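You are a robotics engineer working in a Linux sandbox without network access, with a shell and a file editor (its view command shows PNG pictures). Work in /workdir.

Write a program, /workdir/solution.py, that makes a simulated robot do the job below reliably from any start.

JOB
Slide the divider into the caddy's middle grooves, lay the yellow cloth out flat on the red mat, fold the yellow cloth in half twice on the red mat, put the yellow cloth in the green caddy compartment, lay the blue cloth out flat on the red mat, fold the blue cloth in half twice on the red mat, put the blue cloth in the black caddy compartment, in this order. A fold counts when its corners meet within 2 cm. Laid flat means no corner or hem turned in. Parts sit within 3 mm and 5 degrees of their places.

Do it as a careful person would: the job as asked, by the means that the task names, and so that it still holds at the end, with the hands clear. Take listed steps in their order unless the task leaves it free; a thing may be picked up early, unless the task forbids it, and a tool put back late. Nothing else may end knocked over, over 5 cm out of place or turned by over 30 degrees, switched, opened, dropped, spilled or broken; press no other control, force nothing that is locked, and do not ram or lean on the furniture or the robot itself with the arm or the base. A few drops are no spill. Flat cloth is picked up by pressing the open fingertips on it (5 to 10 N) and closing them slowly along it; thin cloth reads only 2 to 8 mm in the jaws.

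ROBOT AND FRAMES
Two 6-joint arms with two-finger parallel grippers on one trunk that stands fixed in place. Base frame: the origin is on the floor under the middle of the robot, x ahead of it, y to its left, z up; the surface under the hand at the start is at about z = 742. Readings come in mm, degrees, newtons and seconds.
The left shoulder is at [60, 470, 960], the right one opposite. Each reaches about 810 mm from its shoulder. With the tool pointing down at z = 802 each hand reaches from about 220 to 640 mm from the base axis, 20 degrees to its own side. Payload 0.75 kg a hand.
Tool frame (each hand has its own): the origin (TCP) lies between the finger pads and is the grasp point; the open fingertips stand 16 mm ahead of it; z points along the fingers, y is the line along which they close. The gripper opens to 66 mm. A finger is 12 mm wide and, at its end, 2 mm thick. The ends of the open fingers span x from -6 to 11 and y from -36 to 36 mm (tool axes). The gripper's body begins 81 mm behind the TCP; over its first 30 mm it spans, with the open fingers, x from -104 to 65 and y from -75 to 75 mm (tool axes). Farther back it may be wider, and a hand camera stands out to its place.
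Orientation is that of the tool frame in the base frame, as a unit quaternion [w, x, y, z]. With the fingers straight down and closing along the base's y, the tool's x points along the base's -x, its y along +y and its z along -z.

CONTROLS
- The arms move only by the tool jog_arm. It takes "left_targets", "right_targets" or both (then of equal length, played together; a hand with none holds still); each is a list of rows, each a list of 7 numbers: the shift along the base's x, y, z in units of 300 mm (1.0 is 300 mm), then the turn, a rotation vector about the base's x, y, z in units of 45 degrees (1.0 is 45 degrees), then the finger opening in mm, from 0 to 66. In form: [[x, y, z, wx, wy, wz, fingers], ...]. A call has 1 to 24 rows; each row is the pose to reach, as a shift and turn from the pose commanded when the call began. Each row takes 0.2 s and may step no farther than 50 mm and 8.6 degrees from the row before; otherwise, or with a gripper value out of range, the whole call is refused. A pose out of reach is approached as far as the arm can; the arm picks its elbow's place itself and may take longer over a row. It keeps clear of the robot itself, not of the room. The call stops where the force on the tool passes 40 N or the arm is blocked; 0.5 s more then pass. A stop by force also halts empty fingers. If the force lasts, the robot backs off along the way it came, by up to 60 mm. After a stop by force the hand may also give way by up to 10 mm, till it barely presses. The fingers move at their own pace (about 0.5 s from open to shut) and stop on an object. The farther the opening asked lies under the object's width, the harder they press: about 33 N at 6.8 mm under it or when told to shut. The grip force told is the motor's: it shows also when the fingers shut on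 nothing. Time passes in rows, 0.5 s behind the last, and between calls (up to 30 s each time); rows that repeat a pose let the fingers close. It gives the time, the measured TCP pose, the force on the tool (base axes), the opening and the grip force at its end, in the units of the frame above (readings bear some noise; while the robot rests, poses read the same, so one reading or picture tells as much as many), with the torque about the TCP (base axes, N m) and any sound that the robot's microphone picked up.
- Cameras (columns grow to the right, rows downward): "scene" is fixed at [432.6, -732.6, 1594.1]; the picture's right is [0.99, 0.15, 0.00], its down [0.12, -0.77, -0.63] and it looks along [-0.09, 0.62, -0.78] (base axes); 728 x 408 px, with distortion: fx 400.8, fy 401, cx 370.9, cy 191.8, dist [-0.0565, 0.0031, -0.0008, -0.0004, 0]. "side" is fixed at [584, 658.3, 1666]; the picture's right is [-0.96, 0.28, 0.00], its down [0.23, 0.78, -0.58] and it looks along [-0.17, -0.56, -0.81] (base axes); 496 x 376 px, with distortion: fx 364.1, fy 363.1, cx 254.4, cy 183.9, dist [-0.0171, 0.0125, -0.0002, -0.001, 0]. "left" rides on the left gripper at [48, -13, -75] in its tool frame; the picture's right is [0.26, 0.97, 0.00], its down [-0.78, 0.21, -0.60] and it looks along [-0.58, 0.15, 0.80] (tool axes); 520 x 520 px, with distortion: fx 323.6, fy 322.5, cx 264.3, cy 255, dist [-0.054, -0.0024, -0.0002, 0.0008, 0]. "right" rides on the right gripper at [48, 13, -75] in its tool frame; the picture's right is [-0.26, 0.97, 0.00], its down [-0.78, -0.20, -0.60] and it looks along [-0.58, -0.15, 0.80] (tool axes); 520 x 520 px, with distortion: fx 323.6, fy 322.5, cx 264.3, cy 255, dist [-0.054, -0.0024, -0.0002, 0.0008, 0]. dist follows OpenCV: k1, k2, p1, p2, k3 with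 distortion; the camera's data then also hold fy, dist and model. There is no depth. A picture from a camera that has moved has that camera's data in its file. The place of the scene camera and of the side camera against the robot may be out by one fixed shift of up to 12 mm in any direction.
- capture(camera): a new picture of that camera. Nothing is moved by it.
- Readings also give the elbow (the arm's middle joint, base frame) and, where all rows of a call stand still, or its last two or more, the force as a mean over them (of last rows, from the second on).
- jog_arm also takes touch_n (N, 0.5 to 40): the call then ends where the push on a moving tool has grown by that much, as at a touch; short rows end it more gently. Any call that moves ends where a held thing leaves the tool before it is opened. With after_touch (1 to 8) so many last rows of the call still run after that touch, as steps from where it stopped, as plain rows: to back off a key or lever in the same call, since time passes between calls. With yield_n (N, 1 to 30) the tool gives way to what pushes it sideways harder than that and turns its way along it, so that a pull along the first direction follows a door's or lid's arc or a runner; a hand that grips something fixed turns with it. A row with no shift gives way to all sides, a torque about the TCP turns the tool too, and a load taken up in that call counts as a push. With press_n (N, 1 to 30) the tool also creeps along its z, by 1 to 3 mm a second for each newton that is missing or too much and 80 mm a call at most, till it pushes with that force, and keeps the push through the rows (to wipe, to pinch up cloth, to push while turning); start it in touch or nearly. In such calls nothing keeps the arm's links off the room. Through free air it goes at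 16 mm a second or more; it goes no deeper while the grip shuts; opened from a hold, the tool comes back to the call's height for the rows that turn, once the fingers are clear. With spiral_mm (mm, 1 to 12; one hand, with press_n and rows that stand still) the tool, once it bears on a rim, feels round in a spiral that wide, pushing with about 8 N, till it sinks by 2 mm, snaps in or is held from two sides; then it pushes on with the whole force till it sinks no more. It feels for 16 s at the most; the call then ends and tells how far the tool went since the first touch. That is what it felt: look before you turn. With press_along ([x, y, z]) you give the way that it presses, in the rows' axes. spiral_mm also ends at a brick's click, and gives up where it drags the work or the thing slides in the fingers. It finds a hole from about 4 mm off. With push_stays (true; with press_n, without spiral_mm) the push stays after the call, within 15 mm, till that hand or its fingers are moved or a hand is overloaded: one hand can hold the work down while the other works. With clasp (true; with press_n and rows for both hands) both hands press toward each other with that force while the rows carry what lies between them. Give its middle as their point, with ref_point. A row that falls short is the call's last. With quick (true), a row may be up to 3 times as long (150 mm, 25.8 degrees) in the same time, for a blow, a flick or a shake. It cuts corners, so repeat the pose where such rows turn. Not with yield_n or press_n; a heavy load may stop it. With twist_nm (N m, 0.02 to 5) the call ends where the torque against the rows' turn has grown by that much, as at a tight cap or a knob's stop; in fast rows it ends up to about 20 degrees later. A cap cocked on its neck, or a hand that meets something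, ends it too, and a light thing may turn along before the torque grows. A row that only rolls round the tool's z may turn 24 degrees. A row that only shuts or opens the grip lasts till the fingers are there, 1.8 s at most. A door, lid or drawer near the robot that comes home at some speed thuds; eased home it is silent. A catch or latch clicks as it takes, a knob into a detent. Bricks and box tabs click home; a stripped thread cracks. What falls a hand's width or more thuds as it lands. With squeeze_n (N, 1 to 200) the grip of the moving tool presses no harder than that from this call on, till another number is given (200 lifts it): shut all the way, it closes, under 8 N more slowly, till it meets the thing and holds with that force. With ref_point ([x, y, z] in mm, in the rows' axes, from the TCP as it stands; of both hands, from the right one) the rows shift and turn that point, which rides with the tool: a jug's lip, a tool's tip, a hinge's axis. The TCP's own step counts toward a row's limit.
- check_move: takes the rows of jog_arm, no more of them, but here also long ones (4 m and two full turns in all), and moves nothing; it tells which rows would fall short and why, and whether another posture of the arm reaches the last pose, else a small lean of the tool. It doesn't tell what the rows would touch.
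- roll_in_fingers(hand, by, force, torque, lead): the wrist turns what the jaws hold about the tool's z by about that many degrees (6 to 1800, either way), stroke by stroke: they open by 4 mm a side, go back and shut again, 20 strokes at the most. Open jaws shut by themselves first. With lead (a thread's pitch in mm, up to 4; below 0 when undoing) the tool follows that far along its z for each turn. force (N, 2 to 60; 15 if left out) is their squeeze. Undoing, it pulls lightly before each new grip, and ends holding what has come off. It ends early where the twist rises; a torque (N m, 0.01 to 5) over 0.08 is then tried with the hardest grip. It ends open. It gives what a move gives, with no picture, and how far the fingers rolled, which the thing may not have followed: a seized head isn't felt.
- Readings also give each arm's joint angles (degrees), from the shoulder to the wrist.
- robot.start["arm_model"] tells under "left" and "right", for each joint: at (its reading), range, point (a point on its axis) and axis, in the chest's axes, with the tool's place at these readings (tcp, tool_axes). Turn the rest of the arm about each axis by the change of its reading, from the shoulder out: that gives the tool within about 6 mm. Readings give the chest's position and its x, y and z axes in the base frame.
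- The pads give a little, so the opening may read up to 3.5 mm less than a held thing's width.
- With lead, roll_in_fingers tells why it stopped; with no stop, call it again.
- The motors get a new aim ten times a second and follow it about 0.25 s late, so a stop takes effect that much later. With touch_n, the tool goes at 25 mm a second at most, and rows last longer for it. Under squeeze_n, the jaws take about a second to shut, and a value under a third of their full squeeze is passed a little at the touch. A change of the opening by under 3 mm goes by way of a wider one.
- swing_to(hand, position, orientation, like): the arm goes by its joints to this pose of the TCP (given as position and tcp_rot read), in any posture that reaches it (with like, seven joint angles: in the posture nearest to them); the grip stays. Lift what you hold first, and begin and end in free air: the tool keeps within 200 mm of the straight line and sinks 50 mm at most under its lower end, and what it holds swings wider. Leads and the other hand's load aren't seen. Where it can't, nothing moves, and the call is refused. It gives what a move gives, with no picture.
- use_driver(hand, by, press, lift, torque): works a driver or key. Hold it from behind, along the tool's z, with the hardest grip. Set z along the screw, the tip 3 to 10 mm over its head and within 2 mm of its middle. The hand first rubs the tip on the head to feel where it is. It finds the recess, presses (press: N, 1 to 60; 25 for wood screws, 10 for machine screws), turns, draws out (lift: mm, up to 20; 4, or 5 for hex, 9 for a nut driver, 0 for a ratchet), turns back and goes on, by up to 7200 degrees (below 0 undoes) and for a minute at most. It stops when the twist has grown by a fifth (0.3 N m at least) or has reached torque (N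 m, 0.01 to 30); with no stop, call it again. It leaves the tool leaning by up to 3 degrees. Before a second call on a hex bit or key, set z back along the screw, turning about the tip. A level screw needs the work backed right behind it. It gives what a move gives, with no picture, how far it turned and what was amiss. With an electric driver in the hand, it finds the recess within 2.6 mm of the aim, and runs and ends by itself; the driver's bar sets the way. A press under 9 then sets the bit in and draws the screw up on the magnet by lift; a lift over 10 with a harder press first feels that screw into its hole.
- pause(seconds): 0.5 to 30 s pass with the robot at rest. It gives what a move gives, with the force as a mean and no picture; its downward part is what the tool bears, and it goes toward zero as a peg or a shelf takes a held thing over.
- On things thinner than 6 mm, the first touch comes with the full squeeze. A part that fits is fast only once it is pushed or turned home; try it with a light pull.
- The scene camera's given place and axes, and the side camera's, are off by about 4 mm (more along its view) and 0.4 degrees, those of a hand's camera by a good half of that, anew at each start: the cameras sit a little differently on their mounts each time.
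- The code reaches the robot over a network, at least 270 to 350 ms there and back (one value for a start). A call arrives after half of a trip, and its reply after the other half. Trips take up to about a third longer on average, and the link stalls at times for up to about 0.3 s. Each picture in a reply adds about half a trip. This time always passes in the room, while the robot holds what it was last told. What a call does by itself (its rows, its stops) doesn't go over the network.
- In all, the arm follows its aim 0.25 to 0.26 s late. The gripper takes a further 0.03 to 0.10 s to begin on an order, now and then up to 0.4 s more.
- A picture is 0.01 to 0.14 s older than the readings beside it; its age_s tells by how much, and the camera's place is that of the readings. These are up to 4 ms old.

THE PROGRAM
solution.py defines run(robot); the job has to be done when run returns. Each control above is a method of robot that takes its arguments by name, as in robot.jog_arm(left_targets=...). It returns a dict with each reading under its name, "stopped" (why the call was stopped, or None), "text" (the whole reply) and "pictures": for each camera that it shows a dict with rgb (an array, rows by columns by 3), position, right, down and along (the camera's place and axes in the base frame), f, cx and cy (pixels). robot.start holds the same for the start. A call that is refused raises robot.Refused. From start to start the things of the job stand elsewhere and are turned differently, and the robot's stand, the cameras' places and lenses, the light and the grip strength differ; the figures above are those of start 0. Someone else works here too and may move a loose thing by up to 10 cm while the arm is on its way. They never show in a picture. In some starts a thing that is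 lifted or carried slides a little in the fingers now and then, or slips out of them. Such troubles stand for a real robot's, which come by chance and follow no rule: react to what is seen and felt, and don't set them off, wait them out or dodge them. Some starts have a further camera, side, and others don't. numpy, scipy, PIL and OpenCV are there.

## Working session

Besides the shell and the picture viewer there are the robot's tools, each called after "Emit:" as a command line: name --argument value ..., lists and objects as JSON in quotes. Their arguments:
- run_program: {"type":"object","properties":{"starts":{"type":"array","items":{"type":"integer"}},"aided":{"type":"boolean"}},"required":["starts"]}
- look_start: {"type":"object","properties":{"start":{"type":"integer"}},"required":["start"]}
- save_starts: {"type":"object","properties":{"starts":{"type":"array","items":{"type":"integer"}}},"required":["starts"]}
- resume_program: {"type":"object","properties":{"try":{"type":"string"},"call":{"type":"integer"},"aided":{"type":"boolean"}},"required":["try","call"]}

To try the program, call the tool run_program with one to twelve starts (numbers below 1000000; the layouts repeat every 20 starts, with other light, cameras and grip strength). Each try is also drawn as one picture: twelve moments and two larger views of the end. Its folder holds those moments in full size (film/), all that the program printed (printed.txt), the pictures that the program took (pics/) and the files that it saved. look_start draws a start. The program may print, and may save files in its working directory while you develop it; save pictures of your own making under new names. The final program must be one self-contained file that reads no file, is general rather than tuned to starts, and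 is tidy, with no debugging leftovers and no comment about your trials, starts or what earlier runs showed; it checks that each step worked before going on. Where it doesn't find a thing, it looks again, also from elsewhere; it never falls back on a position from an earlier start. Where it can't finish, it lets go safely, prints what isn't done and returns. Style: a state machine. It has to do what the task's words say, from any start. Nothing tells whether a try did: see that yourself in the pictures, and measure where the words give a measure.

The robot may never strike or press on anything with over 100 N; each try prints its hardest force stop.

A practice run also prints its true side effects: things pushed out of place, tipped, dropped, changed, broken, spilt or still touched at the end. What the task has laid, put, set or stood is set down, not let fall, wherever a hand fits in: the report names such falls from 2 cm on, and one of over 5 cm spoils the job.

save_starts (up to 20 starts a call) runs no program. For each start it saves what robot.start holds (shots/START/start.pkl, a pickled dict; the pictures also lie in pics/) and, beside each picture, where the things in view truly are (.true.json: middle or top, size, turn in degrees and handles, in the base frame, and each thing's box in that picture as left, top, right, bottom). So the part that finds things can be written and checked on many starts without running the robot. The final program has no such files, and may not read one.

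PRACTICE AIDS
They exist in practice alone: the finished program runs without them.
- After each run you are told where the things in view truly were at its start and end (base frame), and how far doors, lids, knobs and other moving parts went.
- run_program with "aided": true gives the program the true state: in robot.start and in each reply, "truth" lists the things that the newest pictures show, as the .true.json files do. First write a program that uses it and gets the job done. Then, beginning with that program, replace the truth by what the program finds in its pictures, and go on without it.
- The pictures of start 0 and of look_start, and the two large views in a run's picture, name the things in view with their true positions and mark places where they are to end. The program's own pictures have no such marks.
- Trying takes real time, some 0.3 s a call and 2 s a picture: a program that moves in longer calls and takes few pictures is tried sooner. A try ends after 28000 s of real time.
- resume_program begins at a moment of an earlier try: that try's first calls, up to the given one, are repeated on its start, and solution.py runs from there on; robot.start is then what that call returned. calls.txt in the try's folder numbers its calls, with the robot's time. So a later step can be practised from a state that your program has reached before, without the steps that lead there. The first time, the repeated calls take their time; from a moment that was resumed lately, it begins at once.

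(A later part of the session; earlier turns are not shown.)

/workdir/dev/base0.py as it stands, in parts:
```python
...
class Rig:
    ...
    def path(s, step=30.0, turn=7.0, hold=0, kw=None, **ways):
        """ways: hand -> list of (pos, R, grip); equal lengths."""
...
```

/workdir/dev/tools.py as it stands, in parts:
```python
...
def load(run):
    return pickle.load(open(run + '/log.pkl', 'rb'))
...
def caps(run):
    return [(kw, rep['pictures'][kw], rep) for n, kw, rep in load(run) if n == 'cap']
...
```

View /workdir/pics/o.png

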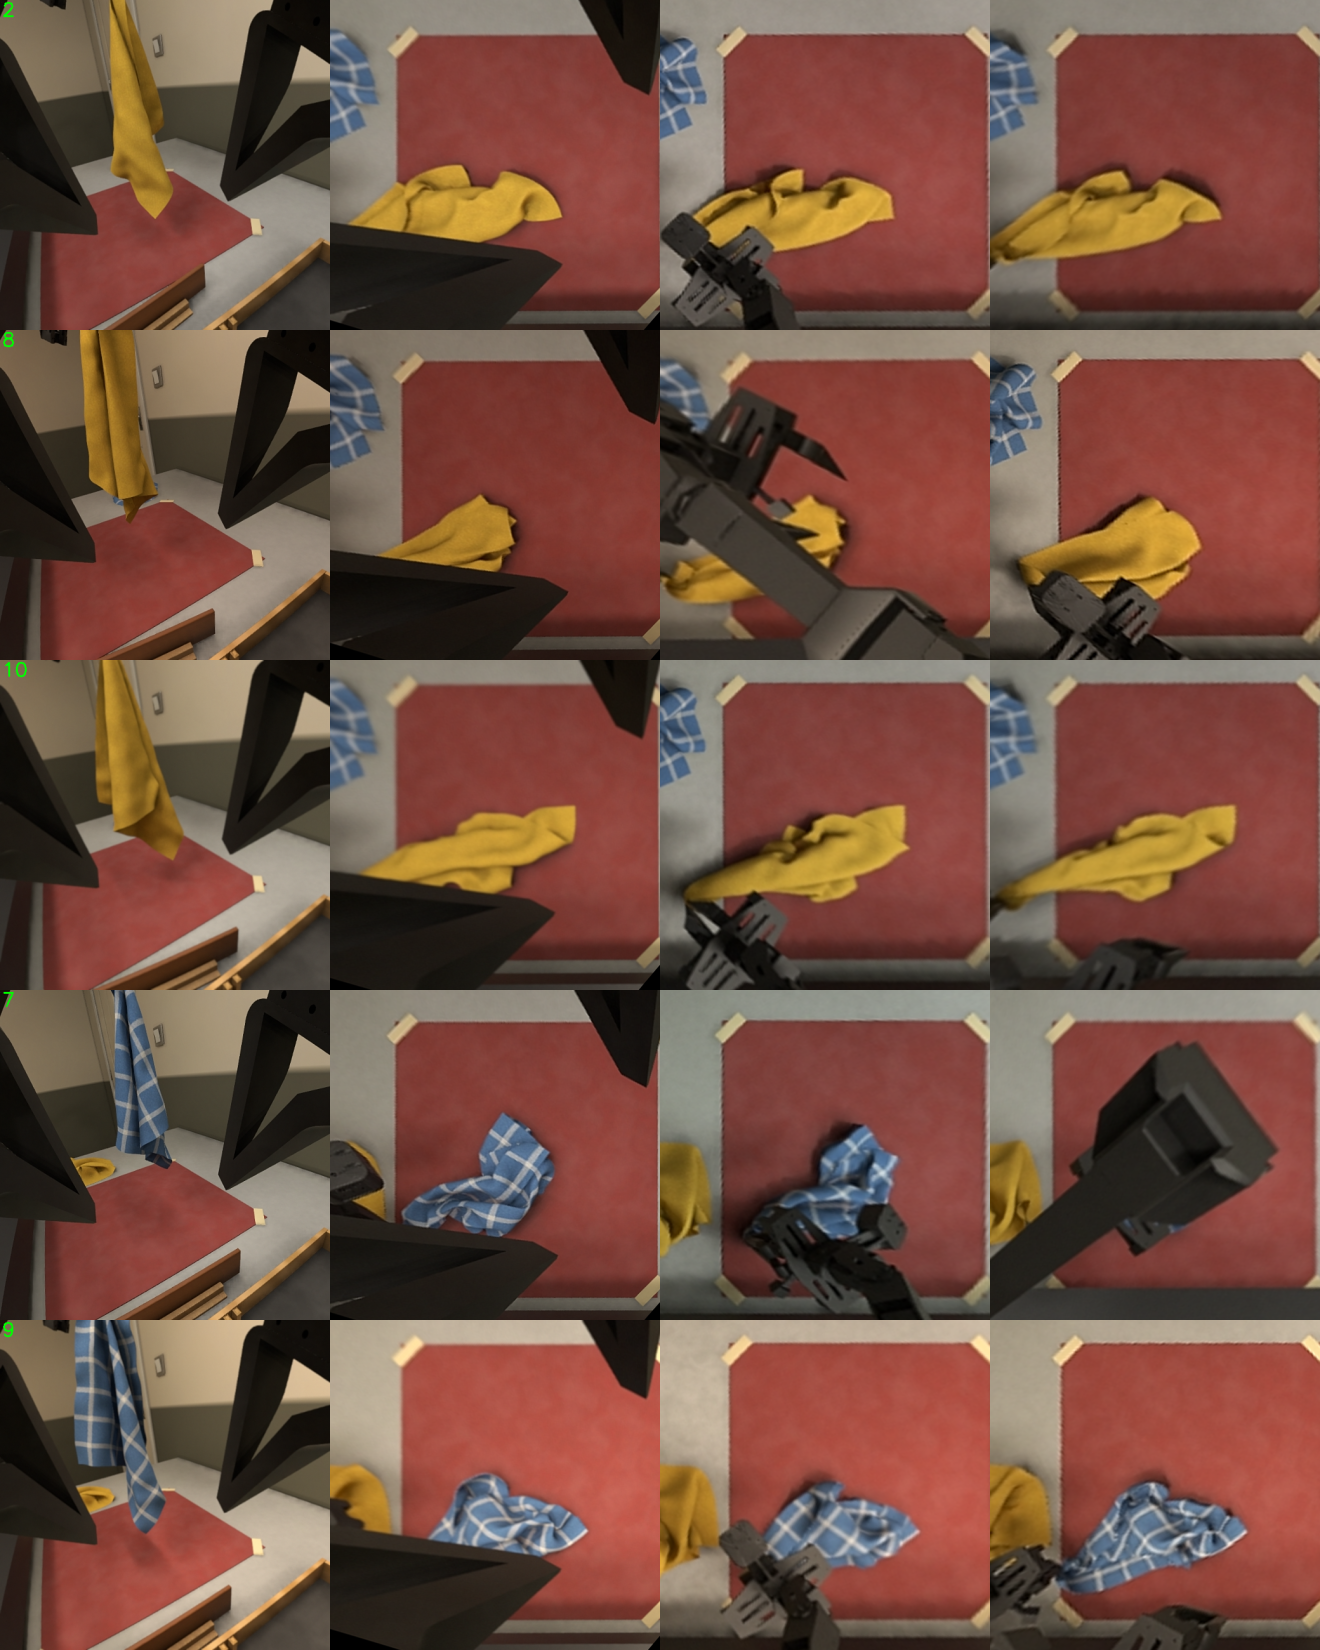

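```bash
cd /workdir; ls; ls src dev runs; wc -l src/* dev/*
```

```text
__pycache__
dev
pics
runs
shots
solution.py
src
start0
dev:
an1.py
an2.py
an3.py
an4.py
an5.py
base0.py
build.sh
cal.pkl
common.py
e1.py
e2.py
e3.py
e4.py
e5.py
fake.py
hook.py
lib.py
tools.py

runs:
002_start0
003_start0
004_start0
004_start11
004_start19
004_start4
005_start0
005_start1
005_start11
005_start13
005_start2
005_start3
005_start4
005_start5
005_start6
005_start7
005_start8
005_start9
006_start0
006_start1
006_start10
006_start11
006_start2
006_start3
006_start4
006_start5
006_start6
006_start7
006_start8
006_start9

src:
a_geometry.py
b_view.py
c_arm.py
    81 src/a_geometry.py
   166 src/b_view.py
   235 src/c_arm.py
    19 dev/an1.py
    35 dev/an2.py
    32 dev/an3.py
    18 dev/an4.py
    25 dev/an5.py
    84 dev/base0.py
     5 dev/build.sh
   615 dev/cal.pkl
    32 dev/common.py
    18 dev/e1.py
    24 dev/e2.py
    24 dev/e3.py
    25 dev/e4.py
    33 dev/e5.py
    31 dev/fake.py
    53 dev/hook.py
    11 dev/lib.py
    54 dev/tools.py
  1620 total
```

```bash
cd /workdir; cat src/a_geometry.py src/b_view.py src/c_arm.py
```

```text
import math

import cv2
import numpy as np
from scipy import ndimage, optimize
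from scipy.spatial.transform import Rotation

HANDS = ("left", "right")
SIDE = {"left": 1.0, "right": -1.0}
UP = np.array([0.0, 0.0, 1.0])

TABLE_Z = 740.0
MAT_Z = 742.0
MAT_HALF = np.array([210.0, 200.0])
FINGERTIP = np.array([2.5, 0.0, 16.0])
OPEN = 66.0


# ---------------------------------------------------------------- geometry

def unit(v):
    v = np.asarray(v, float)
    return v / (np.linalg.norm(v) + 1e-12)


def length(v):
    return float(np.linalg.norm(v))


def wrap(degrees, period=360.0):
    return (degrees + period / 2) % period - period / 2


def heading(v):
    return math.degrees(math.atan2(v[1], v[0]))


def toward(degrees):
    return np.array([math.cos(math.radians(degrees)), math.sin(math.radians(degrees))])


def left_of(v):
    return np.array([-v[1], v[0]])


def at(xy, z):
    return np.array([xy[0], xy[1], z], float)


def turn(vector):
    """Rotation matrix of a rotation vector in degrees."""
    return Rotation.from_rotvec(np.asarray(vector, float), degrees=True).as_matrix()


def turn_vector(matrix):
    return Rotation.from_matrix(matrix).as_rotvec(degrees=True)


def tool(yaw=0.0, lean=0.0, lean_to=None):
    """Fingers down, the camera looking toward yaw, the fingertips leaning toward lean_to."""
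    way = toward(yaw if lean_to is None else lean_to)
    return turn([lean * way[1], -lean * way[0], 0]) @ turn([0, 0, yaw]) @ np.diag([-1.0, 1.0, -1.0])


class Frame:
    """A place and a heading on the table."""

    def __init__(self, origin, yaw):
        self.origin = np.array(origin[:2], float)
        self.yaw = float(yaw)
        self.axes = np.array([toward(yaw), toward(yaw + 90)])

    def world(self, local):
        return self.origin + np.asarray(local, float) @ self.axes

    def local(self, world):
        return (np.asarray(world, float)[..., :2] - self.origin) @ self.axes.T

    def points(self, local):
        local = np.atleast_2d(np.asarray(local, float))
        return np.c_[self.world(local[:, :2]), local[:, 2]]


# ---------------------------------------------------------------- pictures

class View:
    """A picture, its camera's pose, and its colours freed of the camera's cast."""

    MAT_TINT = np.array([0.70, -0.04])

    def __init__(self, picture, cast=None):
        self.rgb = np.asarray(picture["rgb"]).astype(np.float32)
        self.height, self.width = self.rgb.shape[:2]
        self.position = np.array(picture["position"], float)
        axes = np.array([picture["right"], picture["down"], picture["along"]], float)
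        self.axes = Rotation.from_matrix(axes).as_matrix()
        self.focal = np.array([picture["f"], picture.get("fy", picture["f"])], float)
        self.centre = np.array([picture["cx"], picture["cy"]], float)
        self.dist = np.array(picture.get("dist", np.zeros(5)), float)
        smooth = cv2.GaussianBlur(self.rgb, (0, 0), 0.8) + 2.0
        tint = np.log(smooth[..., [0, 2]] / smooth[..., [1]])
        mat = (tint[..., 0] > 0.48) & (np.abs(tint[..., 1] + 0.12) < 0.22) & (smooth[..., 0] > 60)
        if mat.sum() > 3000:
            cast = np.median(tint[mat], axis=0) - self.MAT_TINT
        self.cast = np.array([0.03, -0.08]) if cast is None else cast
        self.red = tint[..., 0] - self.cast[0]
        self.blue = tint[..., 1] - self.cast[1]
        self.bright = smooth.max(axis=2)
        self.balanced = self.rgb * np.exp([-self.cast[0], 0, -self.cast[1]]).astype(np.float32)

    def project(self, points):
        local = (np.atleast_2d(points) - self.position) @ self.axes.T
        depth = np.maximum(local[:, 2], 1.0)
        x, y = local[:, 0] / depth, local[:, 1] / depth
        k1, k2, p1, p2, k3 = self.dist
        r2 = np.minimum(x * x + y * y, 3.0)
        radial = 1 + r2 * (k1 + r2 * (k2 + r2 * k3))
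        u = x * radial + 2 * p1 * x * y + p2 * (r2 + 2 * x * x)
        v = y * radial + p1 * (r2 + 2 * y * y) + 2 * p2 * x * y
        pixels = np.c_[u, v] * self.focal + self.centre
        pixels[(local[:, 2] < 1.0) | (r2 >= 3.0)] = -1e4
        return pixels

    def local_rays(self, pixels):
        matrix = np.array([[self.focal[0], 0, self.centre[0]], [0, self.focal[1], self.centre[1]], [0, 0, 1]])
        flat = cv2.undistortPoints(np.asarray(pixels, float).reshape(-1, 1, 2), matrix, self.dist).reshape(-1, 2)
        return np.c_[flat, np.ones(len(flat))]

    def on_plane(self, pixels, z):
        rays = self.local_rays(pixels) @ self.axes
        reach = (z - self.position[2]) / np.minimum(rays[:, 2], -1e-3)
        return self.position[:2] + rays[:, :2] * reach[:, None]

    def inside(self, pixels, margin=0):
        return ((pixels >= margin) & (pixels <= [self.width - 1 - margin, self.height - 1 - margin])).all(axis=-1)

    def sample(self, image, pixels):
        pixels = np.asarray(pixels, float)
        return ndimage.map_coordinates(image, [pixels[..., 1], pixels[..., 0]], order=1, mode="nearest")

    def correct(self, shift, turned, pivot):
        """Move the camera with a rigid motion about a pivot."""
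        self.position = pivot + shift + turned @ (self.position - pivot)
        self.axes = self.axes @ turned.T

    def is_mat(self):
        return (self.red > 0.42) & (self.blue > -0.26) & (self.blue < 0.2) & (self.bright > 38)

    def is_table(self):
        return (np.abs(self.red) < 0.16) & (np.abs(self.blue) < 0.14) & (self.bright > 72)

    def is_cloth(self, colour):
        if colour == "yellow":
            return (self.blue < -0.55) & (self.red < 0.52) & (self.red > 0.05) & (self.bright > 35)
        return (self.blue > 0.13) & (self.red < -0.06) & (self.bright > 30)


def mat_border(view):
    """Pixels, to a fraction, where the mat ends and the bare table begins."""
    mask = cv2.morphologyEx(view.is_mat().astype(np.uint8), cv2.MORPH_OPEN, np.ones((3, 3), np.uint8))
    outlines, _ = cv2.findContours(mask, cv2.RETR_LIST, cv2.CHAIN_APPROX_NONE)
    outlines = [o[::2, 0] for o in outlines if len(o) > 40]
    if not outlines:
        return np.zeros((0, 2))
    pixels = np.vstack(outlines).astype(float)
    pixels = pixels[view.inside(pixels, 7)]
    soft = cv2.GaussianBlur(mask.astype(np.float32), (0, 0), 2.5)
    outward = -np.c_[view.sample(cv2.Sobel(soft, cv2.CV_32F, 1, 0), pixels),
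                     view.sample(cv2.Sobel(soft, cv2.CV_32F, 0, 1), pixels)]
    outward /= np.linalg.norm(outward, axis=1, keepdims=True) + 1e-9
    table = view.is_table().astype(np.float32)
    keep = (view.sample(table, pixels + 4 * outward) > 0.9) & (view.sample(table, pixels + 6 * outward) > 0.9)
    pixels, outward = pixels[keep], outward[keep]
    steps = np.arange(-3.5, 4.6, 0.5)
    green = view.sample(view.rgb[..., 1], pixels[:, None] + steps[None, :, None] * outward[:, None])
    inner, outer = green[:, :2].mean(axis=1, keepdims=True), green[:, -2:].mean(axis=1, keepdims=True)
    share = np.clip((green - inner) / np.maximum(outer - inner, 10), 0, 1)
    offset = steps[-1] + 0.25 - 0.5 * share.sum(axis=1)
    return pixels + offset[:, None] * outward


def mat_misfit(mat, position, rays):
    """Angles in degrees by which rays miss the nearest edge of the mat, and the edges' numbers."""
    camera = mat.local(position)
    misses, gaps = [], []
    for axis, sign in ((0, 1), (0, -1), (1, 1), (1, -1)):
        z = TABLE_Z if sign * camera[axis] > MAT_HALF[axis] else MAT_Z
        point = at(mat.origin + sign * MAT_HALF[axis] * mat.axes[axis], z)
        normal = unit(np.cross(at(mat.axes[1 - axis], 0), point - position))
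        spot = mat.local(position + rays * ((z - position[2]) / np.minimum(rays[:, 2], -1e-3))[:, None])
        misses.append(np.degrees(rays @ normal))
        gaps.append(np.hypot(spot[:, axis] - sign * MAT_HALF[axis],
                             np.maximum(np.abs(spot[:, 1 - axis]) - MAT_HALF[1 - axis], 0)))
    edge = np.argmin(gaps, axis=0)
    return np.array(misses)[edge, np.arange(len(rays))], edge


def fit_to_mat(view, mat, pivot, shift_sd, turn_sd):
    """The rigid motion that lays a camera's sight of the mat's edges onto the mat, with its covariance."""
    pixels = mat_border(view)
    if len(pixels) < 25:
        return None
    rays = view.local_rays(pixels) @ view.axes
    rays /= np.linalg.norm(rays, axis=1, keepdims=True)
    prior = 1 / np.r_[np.broadcast_to(shift_sd, 3), np.broadcast_to(turn_sd, 3)]

    def misses(x):
        turned = turn(x[3:])
        return mat_misfit(mat, pivot + x[:3] + turned @ (view.position - pivot), rays @ turned.T)[0]

    x = np.zeros(6)
    for scale in (4.0, 2.0, 1.0, 0.5, 0.25, 0.15, 0.15):
        miss = misses(x)
        weight = 1 / (1 + (miss / scale) ** 2) / max(scale, 0.3)
        slope = np.column_stack([(misses(x + 1e-3 * step) - miss) / 1e-3 for step in np.eye(6)])
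        slope[np.abs(slope).max(axis=1) > 5] = 0
        slope *= weight[:, None]
        information = slope.T @ slope + np.diag(prior ** 2)
        x -= np.linalg.solve(information, slope.T @ (miss * weight) + prior ** 2 * x)
    if np.mean(np.abs(misses(x)) < 0.3) < 0.5:
        return None
    return x, np.linalg.inv(information)


def find_mat(view):
    """The mat's middle and heading from a fixed camera's picture, or None."""
    labels, count = ndimage.label(ndimage.binary_opening(view.is_mat(), iterations=2))
    rows, columns = np.nonzero(labels)
    if len(rows) < 500:
        return None
    spots = view.on_plane(np.c_[columns, rows], MAT_Z)
    within_reach = (np.abs(spots - [450, 0]) < [400, 450]).all(axis=1)
    if within_reach.sum() < 500:
        return None
    largest = np.bincount(labels[rows, columns][within_reach]).argmax()
    spots = spots[labels[rows, columns] == largest]
    rays = view.local_rays(mat_border(view)) @ view.axes
    rays /= np.linalg.norm(rays, axis=1, keepdims=True)
    box = cv2.minAreaRect(spots.astype(np.float32))
    x = np.array([*box[0], wrap(box[2], 90)])
    for scale in (1.5, 0.4):
        x = optimize.least_squares(lambda x: mat_misfit(Frame(x[:2], x[2]), view.position, rays)[0], x,
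                                   loss="cauchy", f_scale=scale, x_scale=[3, 3, 1]).x
    mat = Frame(x[:2], x[2])
    miss, edge = mat_misfit(mat, view.position, rays)
    seen = np.bincount(edge[np.abs(miss) < 0.4], minlength=4) >= 8
    return mat if seen.sum() >= 3 else None


# ---------------------------------------------------------------- arms

class Pose:
    """A hand's place, its heading about the vertical, the lean of its fingers and their opening."""

    def __init__(self, position, yaw, lean=(0.0, 0.0), grip=None):
        self.position = np.array(position, float)
        self.yaw = float(yaw)
        self.lean = np.array(lean, float)
        self.grip = grip

    @classmethod
    def of(cls, position, matrix, near_yaw):
        fingers = matrix[:, 2]
        lean = unit(fingers[:2]) * math.degrees(math.acos(np.clip(-fingers[2], -1, 1)))
        upright = turn([-lean[1], lean[0], 0]) @ matrix
        return cls(position, near_yaw + wrap(heading(-upright[:2, 0]) - near_yaw), lean)

    @property
    def matrix(self):
        return tool(self.yaw, length(self.lean), heading(self.lean))

    @property
    def tip(self):
        return self.position + self.matrix @ FINGERTIP

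    def but(self, position=None, yaw=None, lean=None, grip=None, by=(0, 0, 0)):
        return Pose((self.position if position is None else position) + np.asarray(by, float),
                    self.yaw if yaw is None else yaw, self.lean if lean is None else lean,
                    self.grip if grip is None else grip)

    def with_tip_at(self, tip):
        return self.but(by=np.asarray(tip, float) - self.tip)

    def blend(self, other, share):
        return Pose(self.position + share * (other.position - self.position),
                    self.yaw + share * (other.yaw - self.yaw), self.lean + share * (other.lean - self.lean),
                    self.grip + share * (other.grip - self.grip))


class Arm:
    """One arm's geometry, and a model of how far its readings lie from the truth.

    The model holds six joint offsets, a shift of the base and the hand camera's seat. It is learnt
    from the edges of the mat in the hand camera's pictures.
    """

    SPAN = 588.0
    PRIOR = np.r_[1.0, 0.5, 0.6, 2.5, 1.6, 2.2, 10.0, 10.0, 2.0, 2.6, 1.5, 2.6, 0.2, 0.2, 0.1]
    SLACK = np.diag([0.4, 0.4, 0.4, 0.05, 0.05, 0.05]) ** 2

    def __init__(self, hand, start):
        model = start["arm_model"][hand]
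        points = np.array(model["point"], float)
        self.hand = hand
        self.shoulder = points[1] + start["chest position"]
        self.upper = length(points[3] - points[1])
        self.fore = length(points[5] - points[3])
        self.wrist_to_tcp = length(np.array(model["tcp"]) - points[5])
        self.grip = OPEN
        self.information = np.diag(self.PRIOR ** -2.0)
        self.evidence = np.zeros(len(self.PRIOR))
        self.errors = np.zeros(len(self.PRIOR))

    def radial(self, position):
        return heading(np.asarray(position)[:2] - self.shoulder[:2])

    def wrist(self, pose):
        return pose.position - self.wrist_to_tcp * pose.matrix[:, 2]

    def elbow_rise(self, wrist):
        """The upper arm's angle over the horizontal, in radians."""
        way = wrist - self.shoulder
        span = min(length(way), self.upper + self.fore - 1)
        bend = math.acos((self.upper ** 2 + span ** 2 - self.fore ** 2) / (2 * self.upper * span))
        return math.atan2(way[2], length(way[:2])) + bend

    def joint_axes(self, pose):
        wrist = self.wrist(pose)
        out = at(unit((wrist - self.shoulder)[:2]), 0)
        across = np.cross(UP, out)
        rise = self.elbow_rise(wrist)
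        elbow = self.shoulder + self.upper * (math.cos(rise) * out + math.sin(rise) * UP)
        forearm = unit(wrist - elbow)
        fingers = pose.matrix[:, 2]
        hinge = unit(np.cross(forearm, fingers))
        return [(UP, self.shoulder), (across, self.shoulder), (across, elbow),
                (forearm, wrist), (hinge, wrist), (fingers, wrist)]

    def reaches(self, pose):
        wrist = self.wrist(pose)
        axes = self.joint_axes(pose)
        bend = math.degrees(math.acos(np.clip(axes[3][0] @ axes[5][0], -1, 1)))
        return (length(wrist - self.shoulder) <= self.SPAN and math.degrees(self.elbow_rise(wrist)) > 12
                and 14 < bend < 120 and axes[4][0] @ axes[1][0] > 0.2)

    def leaning(self, tip, yaw, level=False, least=0.0, grip=None):
        """The most upright pose with the fingertips there; if level, both are at one height."""
        out = toward(self.radial(tip))
        way = toward(yaw) * np.sign(toward(yaw) @ out + 1e-9) if level else out
        for lean in np.arange(least, 42 if level else 95, 2.0):
            pose = Pose(tip, yaw, lean * way, grip).with_tip_at(tip)
            if self.reaches(pose):
                return pose
        return None

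    def error_terms(self, pose, camera=None):
        """How each of the model's numbers shifts and turns the tool, or else its camera, about the TCP."""
        terms = np.zeros((6, len(self.PRIOR)))
        for k, (axis, point) in enumerate(self.joint_axes(pose)):
            terms[:, k] = np.r_[np.radians(np.cross(axis, pose.position - point)), axis]
        terms[:3, 6:9] = np.eye(3)
        if camera is not None:
            terms[:3, 9:12] = pose.matrix
            for k, axis in enumerate(pose.matrix.T):
                terms[:, 12 + k] = np.r_[np.radians(np.cross(axis, pose.position - camera)), axis]
        return terms

    def _moved(self, pose, sign):
        error = sign * self.error_terms(pose) @ self.errors
        return Pose.of(pose.position + error[:3], turn(error[3:]) @ pose.matrix, pose.yaw).but(grip=pose.grip)

    def true_of(self, read):
        return self._moved(read, 1)

    def read_of(self, true):
        return self._moved(true, -1)

    def learn(self, view, read, mat):
        fit = fit_to_mat(view, mat, read.position, 20.0, 6.0)
        if fit is None:
            return False
        terms = self.error_terms(read, view.position)
        noise = 0.2 * fit[1] + self.SLACK
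        surprise = fit[0] - terms @ self.errors
        spread = noise + terms @ np.linalg.solve(self.information, terms.T)
        if surprise @ np.linalg.solve(spread, surprise) > 60:
            return False
        self.information += terms.T @ np.linalg.solve(noise, terms)
        self.evidence += terms.T @ np.linalg.solve(noise, fit[0])
        self.errors = np.linalg.solve(self.information, self.evidence)
        return True

    def place_camera(self, view, read):
        error = self.error_terms(read, view.position) @ self.errors
        view.correct(error[:3], turn(error[3:]), read.position)


class Rig:
    """The robot: moves given as true poses, and pictures with true camera poses."""

    def __init__(self, robot):
        self.robot = robot
        self.reading = robot.start
        self.arms = {hand: Arm(hand, robot.start) for hand in HANDS}
        self.fixed = {name: None for name in ("scene", "side") if name in robot.start["pictures"]}
        self.casts = {}

    def read(self, hand):
        w, x, y, z = self.reading[hand + "_tcp_rot"]
        position = np.array(self.reading[hand + "_position"], float)
        pose = Pose.of(position, Rotation.from_quat([x, y, z, w]).as_matrix(), self.arms[hand].radial(position))
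        return pose.but(grip=self.arms[hand].grip)

    def pose(self, hand):
        return self.arms[hand].true_of(self.read(hand))

    def opening(self, hand):
        return float(self.reading[hand + "_opening"])

    def picture(self, camera):
        view = View(self.robot.capture(camera=camera)["pictures"][camera], self.casts.get(camera))
        self.casts[camera] = view.cast
        return view

    def look(self, camera, learn_from=None):
        view = self.picture(camera)
        if camera in HANDS:
            if learn_from is not None:
                self.arms[camera].learn(view, self.read(camera), learn_from)
            self.arms[camera].place_camera(view, self.read(camera))
        elif self.fixed[camera] is not None:
            view.correct(self.fixed[camera][:3], turn(self.fixed[camera][3:]), view.position)
        return view

    def jog(self, rows, **options):
        """Play rows of poses as they are to be read, as shifts from the present readings."""
        targets = {}
        for hand, poses in rows.items():
            now = self.read(hand)
            targets[hand + "_targets"] = [
                [*map(float, (pose.position - now.position) / 300),
                 *map(float, turn_vector(pose.matrix @ now.matrix.T) / 45), float(np.clip(pose.grip, 0, OPEN))]
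                for pose in poses]
            self.arms[hand].grip = poses[-1].grip
        self.reading = self.robot.jog_arm(**targets, **options)
        return self.reading["stopped"]

    def move(self, ways, step=44.0, rest=0, **options):
        """Take the hands together through their lists of true poses. Gives why it stopped, or None."""
        ways = {hand: way if isinstance(way, list) else [way] for hand, way in ways.items()}
        rows = {hand: [self.read(hand)] for hand in ways}
        for k in range(max(map(len, ways.values()))):
            legs = {}
            for hand, way in ways.items():
                arm, last = self.arms[hand], rows[hand][-1]
                goal = arm.read_of(way[min(k, len(way) - 1)])
                radial = arm.radial(goal.position)
                legs[hand] = last, goal.but(yaw=radial + wrap(goal.yaw - radial),
                                            grip=last.grip if goal.grip is None else goal.grip)
            count = max(1, *(math.ceil(max(length(b.position - a.position) / step,
                                           math.hypot(b.yaw - a.yaw, length(b.lean - a.lean)) / 7.4))
                             for a, b in legs.values()))
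            for hand, (a, b) in legs.items():
                rows[hand] += [a.blend(b, i / count) for i in range(1, count + 1)]
        rows = {hand: poses[1:] + poses[-1:] * rest for hand, poses in rows.items()}
        while rows[next(iter(rows))]:
            rows = {hand: self._bridged(hand, poses) for hand, poses in rows.items()}
            longest = max(map(len, rows.values()))
            rows = {hand: poses[:1] * (longest - len(poses)) + poses for hand, poses in rows.items()}
            stopped = self.jog({hand: poses[:24] for hand, poses in rows.items()}, **options)
            if stopped:
                return stopped
            rows = {hand: poses[24:] for hand, poses in rows.items()}
        return None

    def _bridged(self, hand, poses):
        """The rows, led in by more where the arm stands too far from the first."""
        now, first = self.read(hand), poses[0]
        count = math.ceil(max(length(first.position - now.position) / 49,
                              length(turn_vector(first.matrix @ now.matrix.T)) / 8.4))
        now = now.but(yaw=first.yaw + wrap(now.yaw - first.yaw))
        return [now.blend(first, i / (count + 1)) for i in range(1, count + 1)] + poses if count > 1 else poses
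```

```bash
cd /workdir; cat dev/build.sh dev/hook.py dev/common.py dev/e5.py dev/tools.py dev/lib.py dev/fake.py
```

```text
#!/bin/bash
# build.sh [experiment.py ...]: concatenates src (and the hooks with an experiment) into solution.py
cd /workdir
if [ -n "$1" ]; then cat src/*.py dev/hook.py "$@" > solution.py; else cat src/*.py > solution.py; fi
python3 -m py_compile solution.py && date


# ---- development hooks
import pickle, time, traceback, os, json, glob
np.set_printoptions(suppress=True, precision=1, linewidth=170)
class Logged:
    def __init__(s, robot):
        s._r = robot; s.start = robot.start; s.Refused = robot.Refused; s.log = []; s.n = 0; s.t0 = time.time(); s.last = robot.start; s.tag = ''
    def __getattr__(s, name):
        f = getattr(s._r, name)
        def call(**kw):
            t = time.time()
            rep = f(**kw); s.n += 1
            if name == 'capture':
                s.log.append(('cap', kw['camera'], dict(rep, reading=s.last, tag=s.tag, n=s.n)))
            else:
                if 'clock' in rep: s.last = rep
                s.log.append((name, kw, dict(rep, tag=s.tag, n=s.n, real=time.time() - t)))
            return rep
        return call
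def say(rig, tag, *more):
    r = rig.reading; rig.robot.tag = tag
    with open('trace.txt', 'a') as f:
        print('#%d %s t=%.1f real=%.0f' % (rig.robot.n, tag, r['clock'], time.time() - rig.robot.t0), (r['stopped'] or '')[:70],
              *['| %s tip%s yaw%.0f lean%s F%s o%.1f g%.0f' % (h[0], rig.pose(h).tip, rig.pose(h).yaw, rig.pose(h).lean, np.array(r[h + '_contact_force']), r[h + '_opening'], r[h + '_gripper_force']) for h in HANDS], *more, file=f)
_look = Rig.look
def _logged_look(self, camera, *a, **k):
    v = _look(self, camera, *a, **k)
    p = self.robot.log[-1][2]['pictures'][camera]
    p['raw'] = {k: p[k] for k in ('position', 'right', 'down', 'along')}
    p['position'] = v.position; p['right'], p['down'], p['along'] = v.axes; p['cast'] = v.cast
    return v
Rig.look = _logged_look
def start_number(robot):
    return int(os.getcwd().split('start')[-1].split('_')[0])
def checkpoint(rig, name, **extra):
    pickle.dump(dict(arms={h: a.__dict__ for h, a in rig.arms.items()}, fixed=rig.fixed, casts=rig.casts, n=rig.robot.n, **extra), open('cp_%s.pkl' % name, 'wb'))
    say(rig, 'CHECKPOINT ' + name)
def restore(robot, path):
    d = pickle.load(open(path, 'rb'))
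    rig = Rig.__new__(Rig); rig.robot = robot; rig.reading = robot.start; rig.fixed = d['fixed']; rig.casts = d['casts']; rig.arms = {}
    for h in HANDS:
        rig.arms[h] = Arm.__new__(Arm); rig.arms[h].__dict__.update(d['arms'][h])
    robot.n = d['n']
    return rig, d
def run(robot):
    robot = Logged(robot)
    try:
        experiment(robot)
    except Exception:
        traceback.print_exc(file=open('trace.txt', 'a')); print(traceback.format_exc()[-600:])
    finally:
        pickle.dump(robot.log, open('log.pkl', 'wb'))

def survey_pose(mat, hand):
    s = SIDE[hand]
    return Pose(at(mat.world([-110, 200 * s]), 1080), -62 * s, grip=OPEN)

def calibrate(robot):
    rig = Rig(robot)
    mats = [m for m in (find_mat(View(robot.start['pictures'][c])) for c in rig.fixed) if m is not None]
    mat = Frame(np.mean([m.origin for m in mats], axis=0), np.mean([m.yaw for m in mats]))
    for x, y, z, yaw, lean in ((-150, 170, 900, -35, 0), (-40, 200, 880, -70, 24), (170, 210, 900, -135, 0), (50, 220, 960, -105, 0)):
        rig.move({h: rig.arms[h].leaning(at(mat.world([x, y * SIDE[h]]), z), yaw * SIDE[h], least=lean, grip=OPEN) for h in HANDS})
        for h in HANDS: rig.look(h, mat)
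    rig.move({h: survey_pose(mat, h) for h in HANDS})
    for h in HANDS: rig.look(h, mat)
    for c in rig.fixed:
        v = rig.picture(c); f = fit_to_mat(v, mat, v.position, 12.0, 0.5)
        if f is not None: rig.fixed[c] = f[0]
    say(rig, 'calibrated', mat.origin, rig.arms['left'].errors, rig.arms['right'].errors, rig.fixed)
    return rig, mat

def pinch_yaw(arm, xy, closing, prefer=None):
    prefer = arm.radial(xy) if prefer is None else prefer
    return prefer + wrap(closing + 90 - prefer, 180)

def close_rows(rig, hands, style, force=6):
    rows = {}
    for h in hands:
        now = rig.read(h)
        ops = [now.grip] + list(np.linspace(now.grip, 0, int(now.grip // 6) + 1)[1:])
        if style == 2: ops = [now.grip, now.grip, 0, 0]
        rows[h] = [now.but(grip=float(o), by=now.matrix[:, 0] * (0.6 * (k % 2) if style == 1 else 0)) for k, o in enumerate(ops)]
    return rig.jog(rows, press_n=force, **({'squeeze_n': 40} if style == 2 else {}))

def experiment(robot):
    k = start_number(robot) % 20
    rig, mat = calibrate(robot)
    L = rig.arms['left']
    colour = 'yellow' if k % 2 == 0 else 'blue'
    true = np.array([t for t in robot.start['truth'] if t['name'] == 'red mat'][0]['top'][:2])
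    corner, inward = ((-98, 216), 42) if colour == 'yellow' else ((107, 227), 48)
    corner = mat.world(corner)
    op, inside = [(36, 4), (44, 8), (36, -3)][(k // 2) % 3]
    style = [0, 1, 2, 1, 2, 0][k // 2 % 6]
    spin = [0, 90, -90, 0, 90, -90][k // 2 % 6]
    say(rig, 'variant', colour, op, inside, style, spin)
    xy = corner + toward(inward) * (op / 2 + inside)
    yaw = pinch_yaw(L, xy, inward)
    down = L.leaning(at(xy, TABLE_Z + 1), yaw, level=True, grip=op)
    rig.move({'left': down.but(by=[0, 0, 75])}); say(rig, 'high')
    rig.move({'left': down.but(by=[0, 0, 25])}, step=25); say(rig, 'low'); rig.look('left')
    rig.move({'left': down.but(by=[0, 0, 2])}, step=12); say(rig, 'down'); rig.look('left')
    close_rows(rig, ['left'], style); say(rig, 'closed'); rig.look('left')
    rig.move({'left': down.but(by=[0, 0, 60], grip=0)}, step=25); say(rig, 'lifted'); rig.look('left')
    checkpoint(rig, 'lifted', mat=mat.__dict__)
    if rig.opening('left') < 0.4: return
    S = mat.world([20, -60]); E = mat.world([-110, 260 if colour == 'yellow' else 170])
    top = L.leaning(at(S, 1200), L.radial(S) + spin, grip=0)
    eye = Pose(at(mat.world([-60, -330]), 1000), 75, 30 * toward(75), OPEN)
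    rig.move({'left': [L.leaning(at(xy, 1000), yaw, grip=0), L.leaning(at((xy + S) / 2, 1200), yaw, grip=0), top], 'right': eye}, step=36, rest=3); say(rig, 'hanging')
    rig.look('right'); rig.look('scene'); rig.look('side')
    checkpoint(rig, 'hanging', mat=mat.__dict__)
    way = [L.leaning(at(S + (E - S) * f, z), top.yaw + (L.radial(E) - L.radial(S)) * f, grip=0) for f, z in ((0.1, 1130), (0.4, 980), (0.75, 830), (0.92, 765), (1, 752))]
    rig.move({'left': way, 'right': survey_pose(mat, 'right')}, step=36); say(rig, 'laid')
    rig.look('right'); rig.look('scene'); rig.look('side')
    checkpoint(rig, 'laid', mat=mat.__dict__)
import pickle, json, glob, os, sys
import numpy as np, cv2
def load(run):
    return pickle.load(open(run + '/log.pkl', 'rb'))
def lastrun(k=-1):
    return sorted(glob.glob('/workdir/runs/*'))[k]
def proj(p, P):
    R = np.array([p['right'], p['down'], p['along']])
    Q = (np.atleast_2d(P) - p['position']) @ R.T
    x = Q[:, :2] / Q[:, 2:]
    r2 = (x ** 2).sum(1, keepdims=True)
    d = p['dist']
    x = x * (1 + d[0] * r2 + d[1] * r2 ** 2)
    out = x * [p['f'], p['fy']] + [p['cx'], p['cy']]
    out[(Q[:, 2] < 5) | (r2[:, 0] > 2.5)] = np.nan
    return out
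def rect(c, size, yaw, z, n=30):
    a = np.radians(yaw); u = np.array([np.cos(a), np.sin(a)]) * size[0] / 2; v = np.array([-np.sin(a), np.cos(a)]) * size[1] / 2
    cs = [np.array(c[:2]) + s * u + t * v for s, t in [(1, 1), (1, -1), (-1, -1), (-1, 1), (1, 1)]]
    pts = np.vstack([np.linspace(cs[i], cs[i + 1], n) for i in range(4)])
    return np.c_[pts, np.full(len(pts), z)]
def poly(im, uv, col=(0, 255, 0)):
    for a, b in zip(uv[:-1], uv[1:]):
        if np.isfinite(a).all() and np.isfinite(b).all():
            cv2.line(im, tuple((a * 16).astype(int)), tuple((b * 16).astype(int)), col, 1, cv2.LINE_AA, 4)
def grid(ims, n, path, size=None):
    if size: ims = [cv2.resize(i, (int(i.shape[1] * size / i.shape[0]), size), interpolation=cv2.INTER_AREA if size < i.shape[0] else cv2.INTER_CUBIC) for i in ims]
    H = max(i.shape[0] for i in ims); W = max(i.shape[1] for i in ims)
    ims = [cv2.copyMakeBorder(i, 0, H - i.shape[0], 0, W - i.shape[1], cv2.BORDER_CONSTANT) for i in ims]
    while len(ims) % n: ims.append(np.zeros_like(ims[0]))
    cv2.imwrite(path, np.vstack([np.hstack(ims[i:i + n]) for i in range(0, len(ims), n)]))
def ortho(p, x0, x1, y0, y1, z=742, s=1.0):
    """top view: up = +x, left = +y"""
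    xs = np.arange(x1, x0, -1 / s); ys = np.arange(y1, y0, -1 / s)
    X, Y = np.meshgrid(xs, ys, indexing='ij')
    uv = proj(p, np.c_[X.ravel(), Y.ravel(), np.full(X.size, z)]).astype(np.float32)
    uv = np.nan_to_num(uv, nan=-10).reshape(*X.shape, 2)
    return cv2.remap(p['rgb'][:, :, ::-1].copy(), uv[..., 0], uv[..., 1], cv2.INTER_CUBIC)
def caps(run):
    return [(kw, rep['pictures'][kw], rep) for n, kw, rep in load(run) if n == 'cap']
def sheet(run, n=4, size=390, sel=None, path='/workdir/pics/o.png', sq=True):
    ims = []
    for i, (c, p, rep) in enumerate(caps(run)):
        if sel is not None and i not in sel: continue
        im = p['rgb'][:, :, ::-1].copy()
        if sq and im.shape[1] > im.shape[0]:
            u = proj(p, [[430, 30, 850]])[0, 0]; h = im.shape[0]
            a = int(np.clip(u - h / 2, 0, im.shape[1] - h)); im = im[:, a:a + h].copy()
        cv2.putText(im, '%d %s' % (i, c), (5, 22), 0, 0.7, (0, 255, 0), 2)
        ims.append(im)
    grid(ims, n, path, size)
if __name__ == '__main__':
    run = sys.argv[1] if len(sys.argv) > 1 and sys.argv[1] != '-' else lastrun()
    sheet(run, int(sys.argv[2]) if len(sys.argv) > 2 else 4, int(sys.argv[3]) if len(sys.argv) > 3 else 390, eval(sys.argv[4]) if len(sys.argv) > 4 else None)
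import glob
for _f in sorted(glob.glob('/workdir/src/*.py')):
    exec(compile(open(_f).read(), _f, 'exec'))
from tools import *
def qmat(q): return Rotation.from_quat([q[1], q[2], q[3], q[0]]).as_matrix()
def truth_of(i):
    d = {}
    for f in glob.glob(f'/workdir/shots/{i % 20}/pics/*.true.json'):
        for t in json.load(open(f))['things']: d[t['name']] = t
    return d
np.set_printoptions(suppress=True, precision=2, linewidth=170)
"""A kinematic stand-in that only checks the calls' form."""
import pickle, sys, os, numpy as np
from scipy.spatial.transform import Rotation as Rt
class Refused(Exception): pass
class Fake:
    Refused = Refused
    def __init__(s, i):
        import json, glob
        s.start = pickle.load(open(f'/workdir/shots/{i}/start.pkl', 'rb'))
        s.start['truth'] = json.load(open(f'/workdir/shots/{i}/pics/000_scene.true.json'))['things']
        s.r = {k: v for k, v in s.start.items() if k not in ('pictures', 'arm_model')}
    def capture(s, camera): return dict(pictures={camera: dict(s.start['pictures'][camera])}, stopped=None)
    def jog_arm(s, **kw):
        r = dict(s.r); ns = set()
        for h in ('left', 'right'):
            if h + '_targets' not in kw: continue
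            T = np.array(kw[h + '_targets']); ns.add(len(T)); assert 1 <= len(T) <= 24
            P = np.vstack([np.zeros(3), T[:, :3] * 300]); R = Rt.from_rotvec(np.vstack([np.zeros(3), T[:, 3:6] * 45]), degrees=True)
            assert np.linalg.norm(np.diff(P, axis=0), axis=1).max() <= 50, 'step'
            assert np.degrees((R[1:] * R[:-1].inv()).magnitude()).max() <= 8.6, np.degrees((R[1:] * R[:-1].inv()).magnitude())
            r[h + '_position'] = list(np.array(r[h + '_position']) + P[-1]); w, x, y, z = r[h + '_tcp_rot']
            x, y, z, w = (R[-1] * Rt.from_quat([x, y, z, w])).as_quat(); r[h + '_tcp_rot'] = [w, x, y, z]; r[h + '_opening'] = max(T[-1, 6], 1.3)
        assert len(ns) == 1
        r['clock'] += 0.85 + 0.2 * ns.pop(); s.r = r
        return r
if __name__ == '__main__':
    for i in map(int, sys.argv[1:]):
        d = f'/tmp/fake_start{i}'; os.makedirs(d, exist_ok=True); os.chdir(d)
        if os.path.exists('trace.txt'): os.remove('trace.txt')
        g = {'__name__': 'solution'}; exec(compile(open('/workdir/solution.py').read(), '/workdir/solution.py', 'exec'), g); g['run'](Fake(i))
        print(i, open('trace.txt').read().splitlines()[-1][:150])
```

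```bash
cd /workdir; python3 - <<'E'
import sys; sys.path.insert(0,'dev')
from lib import *
s=pickle.load(open('shots/0/start.pkl','rb'))
print(s['arm_model']['left']['range'], s['arm_model']['left']['at'])
print(s['arm_model']['left']['point'])
ims=[]
for run,idx in (('006_start2',(8,10,11,12)),('006_start7',(8,10,11,12))):
    c=caps('runs/'+run)
    print([(i,k,r['tag']) for i,(k,p,r) in enumerate(c)][8:])
E
```

```text
[[-175.0, 175.0], [-104.0, 70.0], [0.0, 0.0], [2.0, 178.0], [-175.0, 175.0], [-105.0, 126.0], [-175.0, 175.0]] [22.71, 8.56, 0.0, 89.75, -0.04, 82.91, 22.56]
[[60.0, 470.0, -48.1], [60.0, 470.0, 0.0], [60.0, 470.0, 0.0], [155.5, 430.0, 287.8], [338.1, 353.6, 258.9], [429.4, 315.4, 244.4], [427.3, 316.4, 139.7]]
[(8, 'left', ''), (9, 'right', ''), (10, 'scene', ''), (11, 'side', ''), (12, 'left', 'low'), (13, 'left', 'down'), (14, 'left', 'closed'), (15, 'left', 'lifted'), (16, 'right', 'hanging'), (17, 'scene', 'hanging'), (18, 'side', 'hanging'), (19, 'right', 'laid'), (20, 'scene', 'laid'), (21, 'side', 'laid')]
[(8, 'left', ''), (9, 'right', ''), (10, 'scene', ''), (11, 'side', ''), (12, 'left', 'low'), (13, 'left', 'down'), (14, 'left', 'closed'), (15, 'left', 'lifted'), (16, 'right', 'hanging'), (17, 'scene', 'hanging'), (18, 'side', 'hanging'), (19, 'right', 'laid'), (20, 'scene', 'laid'), (21, 'side', 'laid')]
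```

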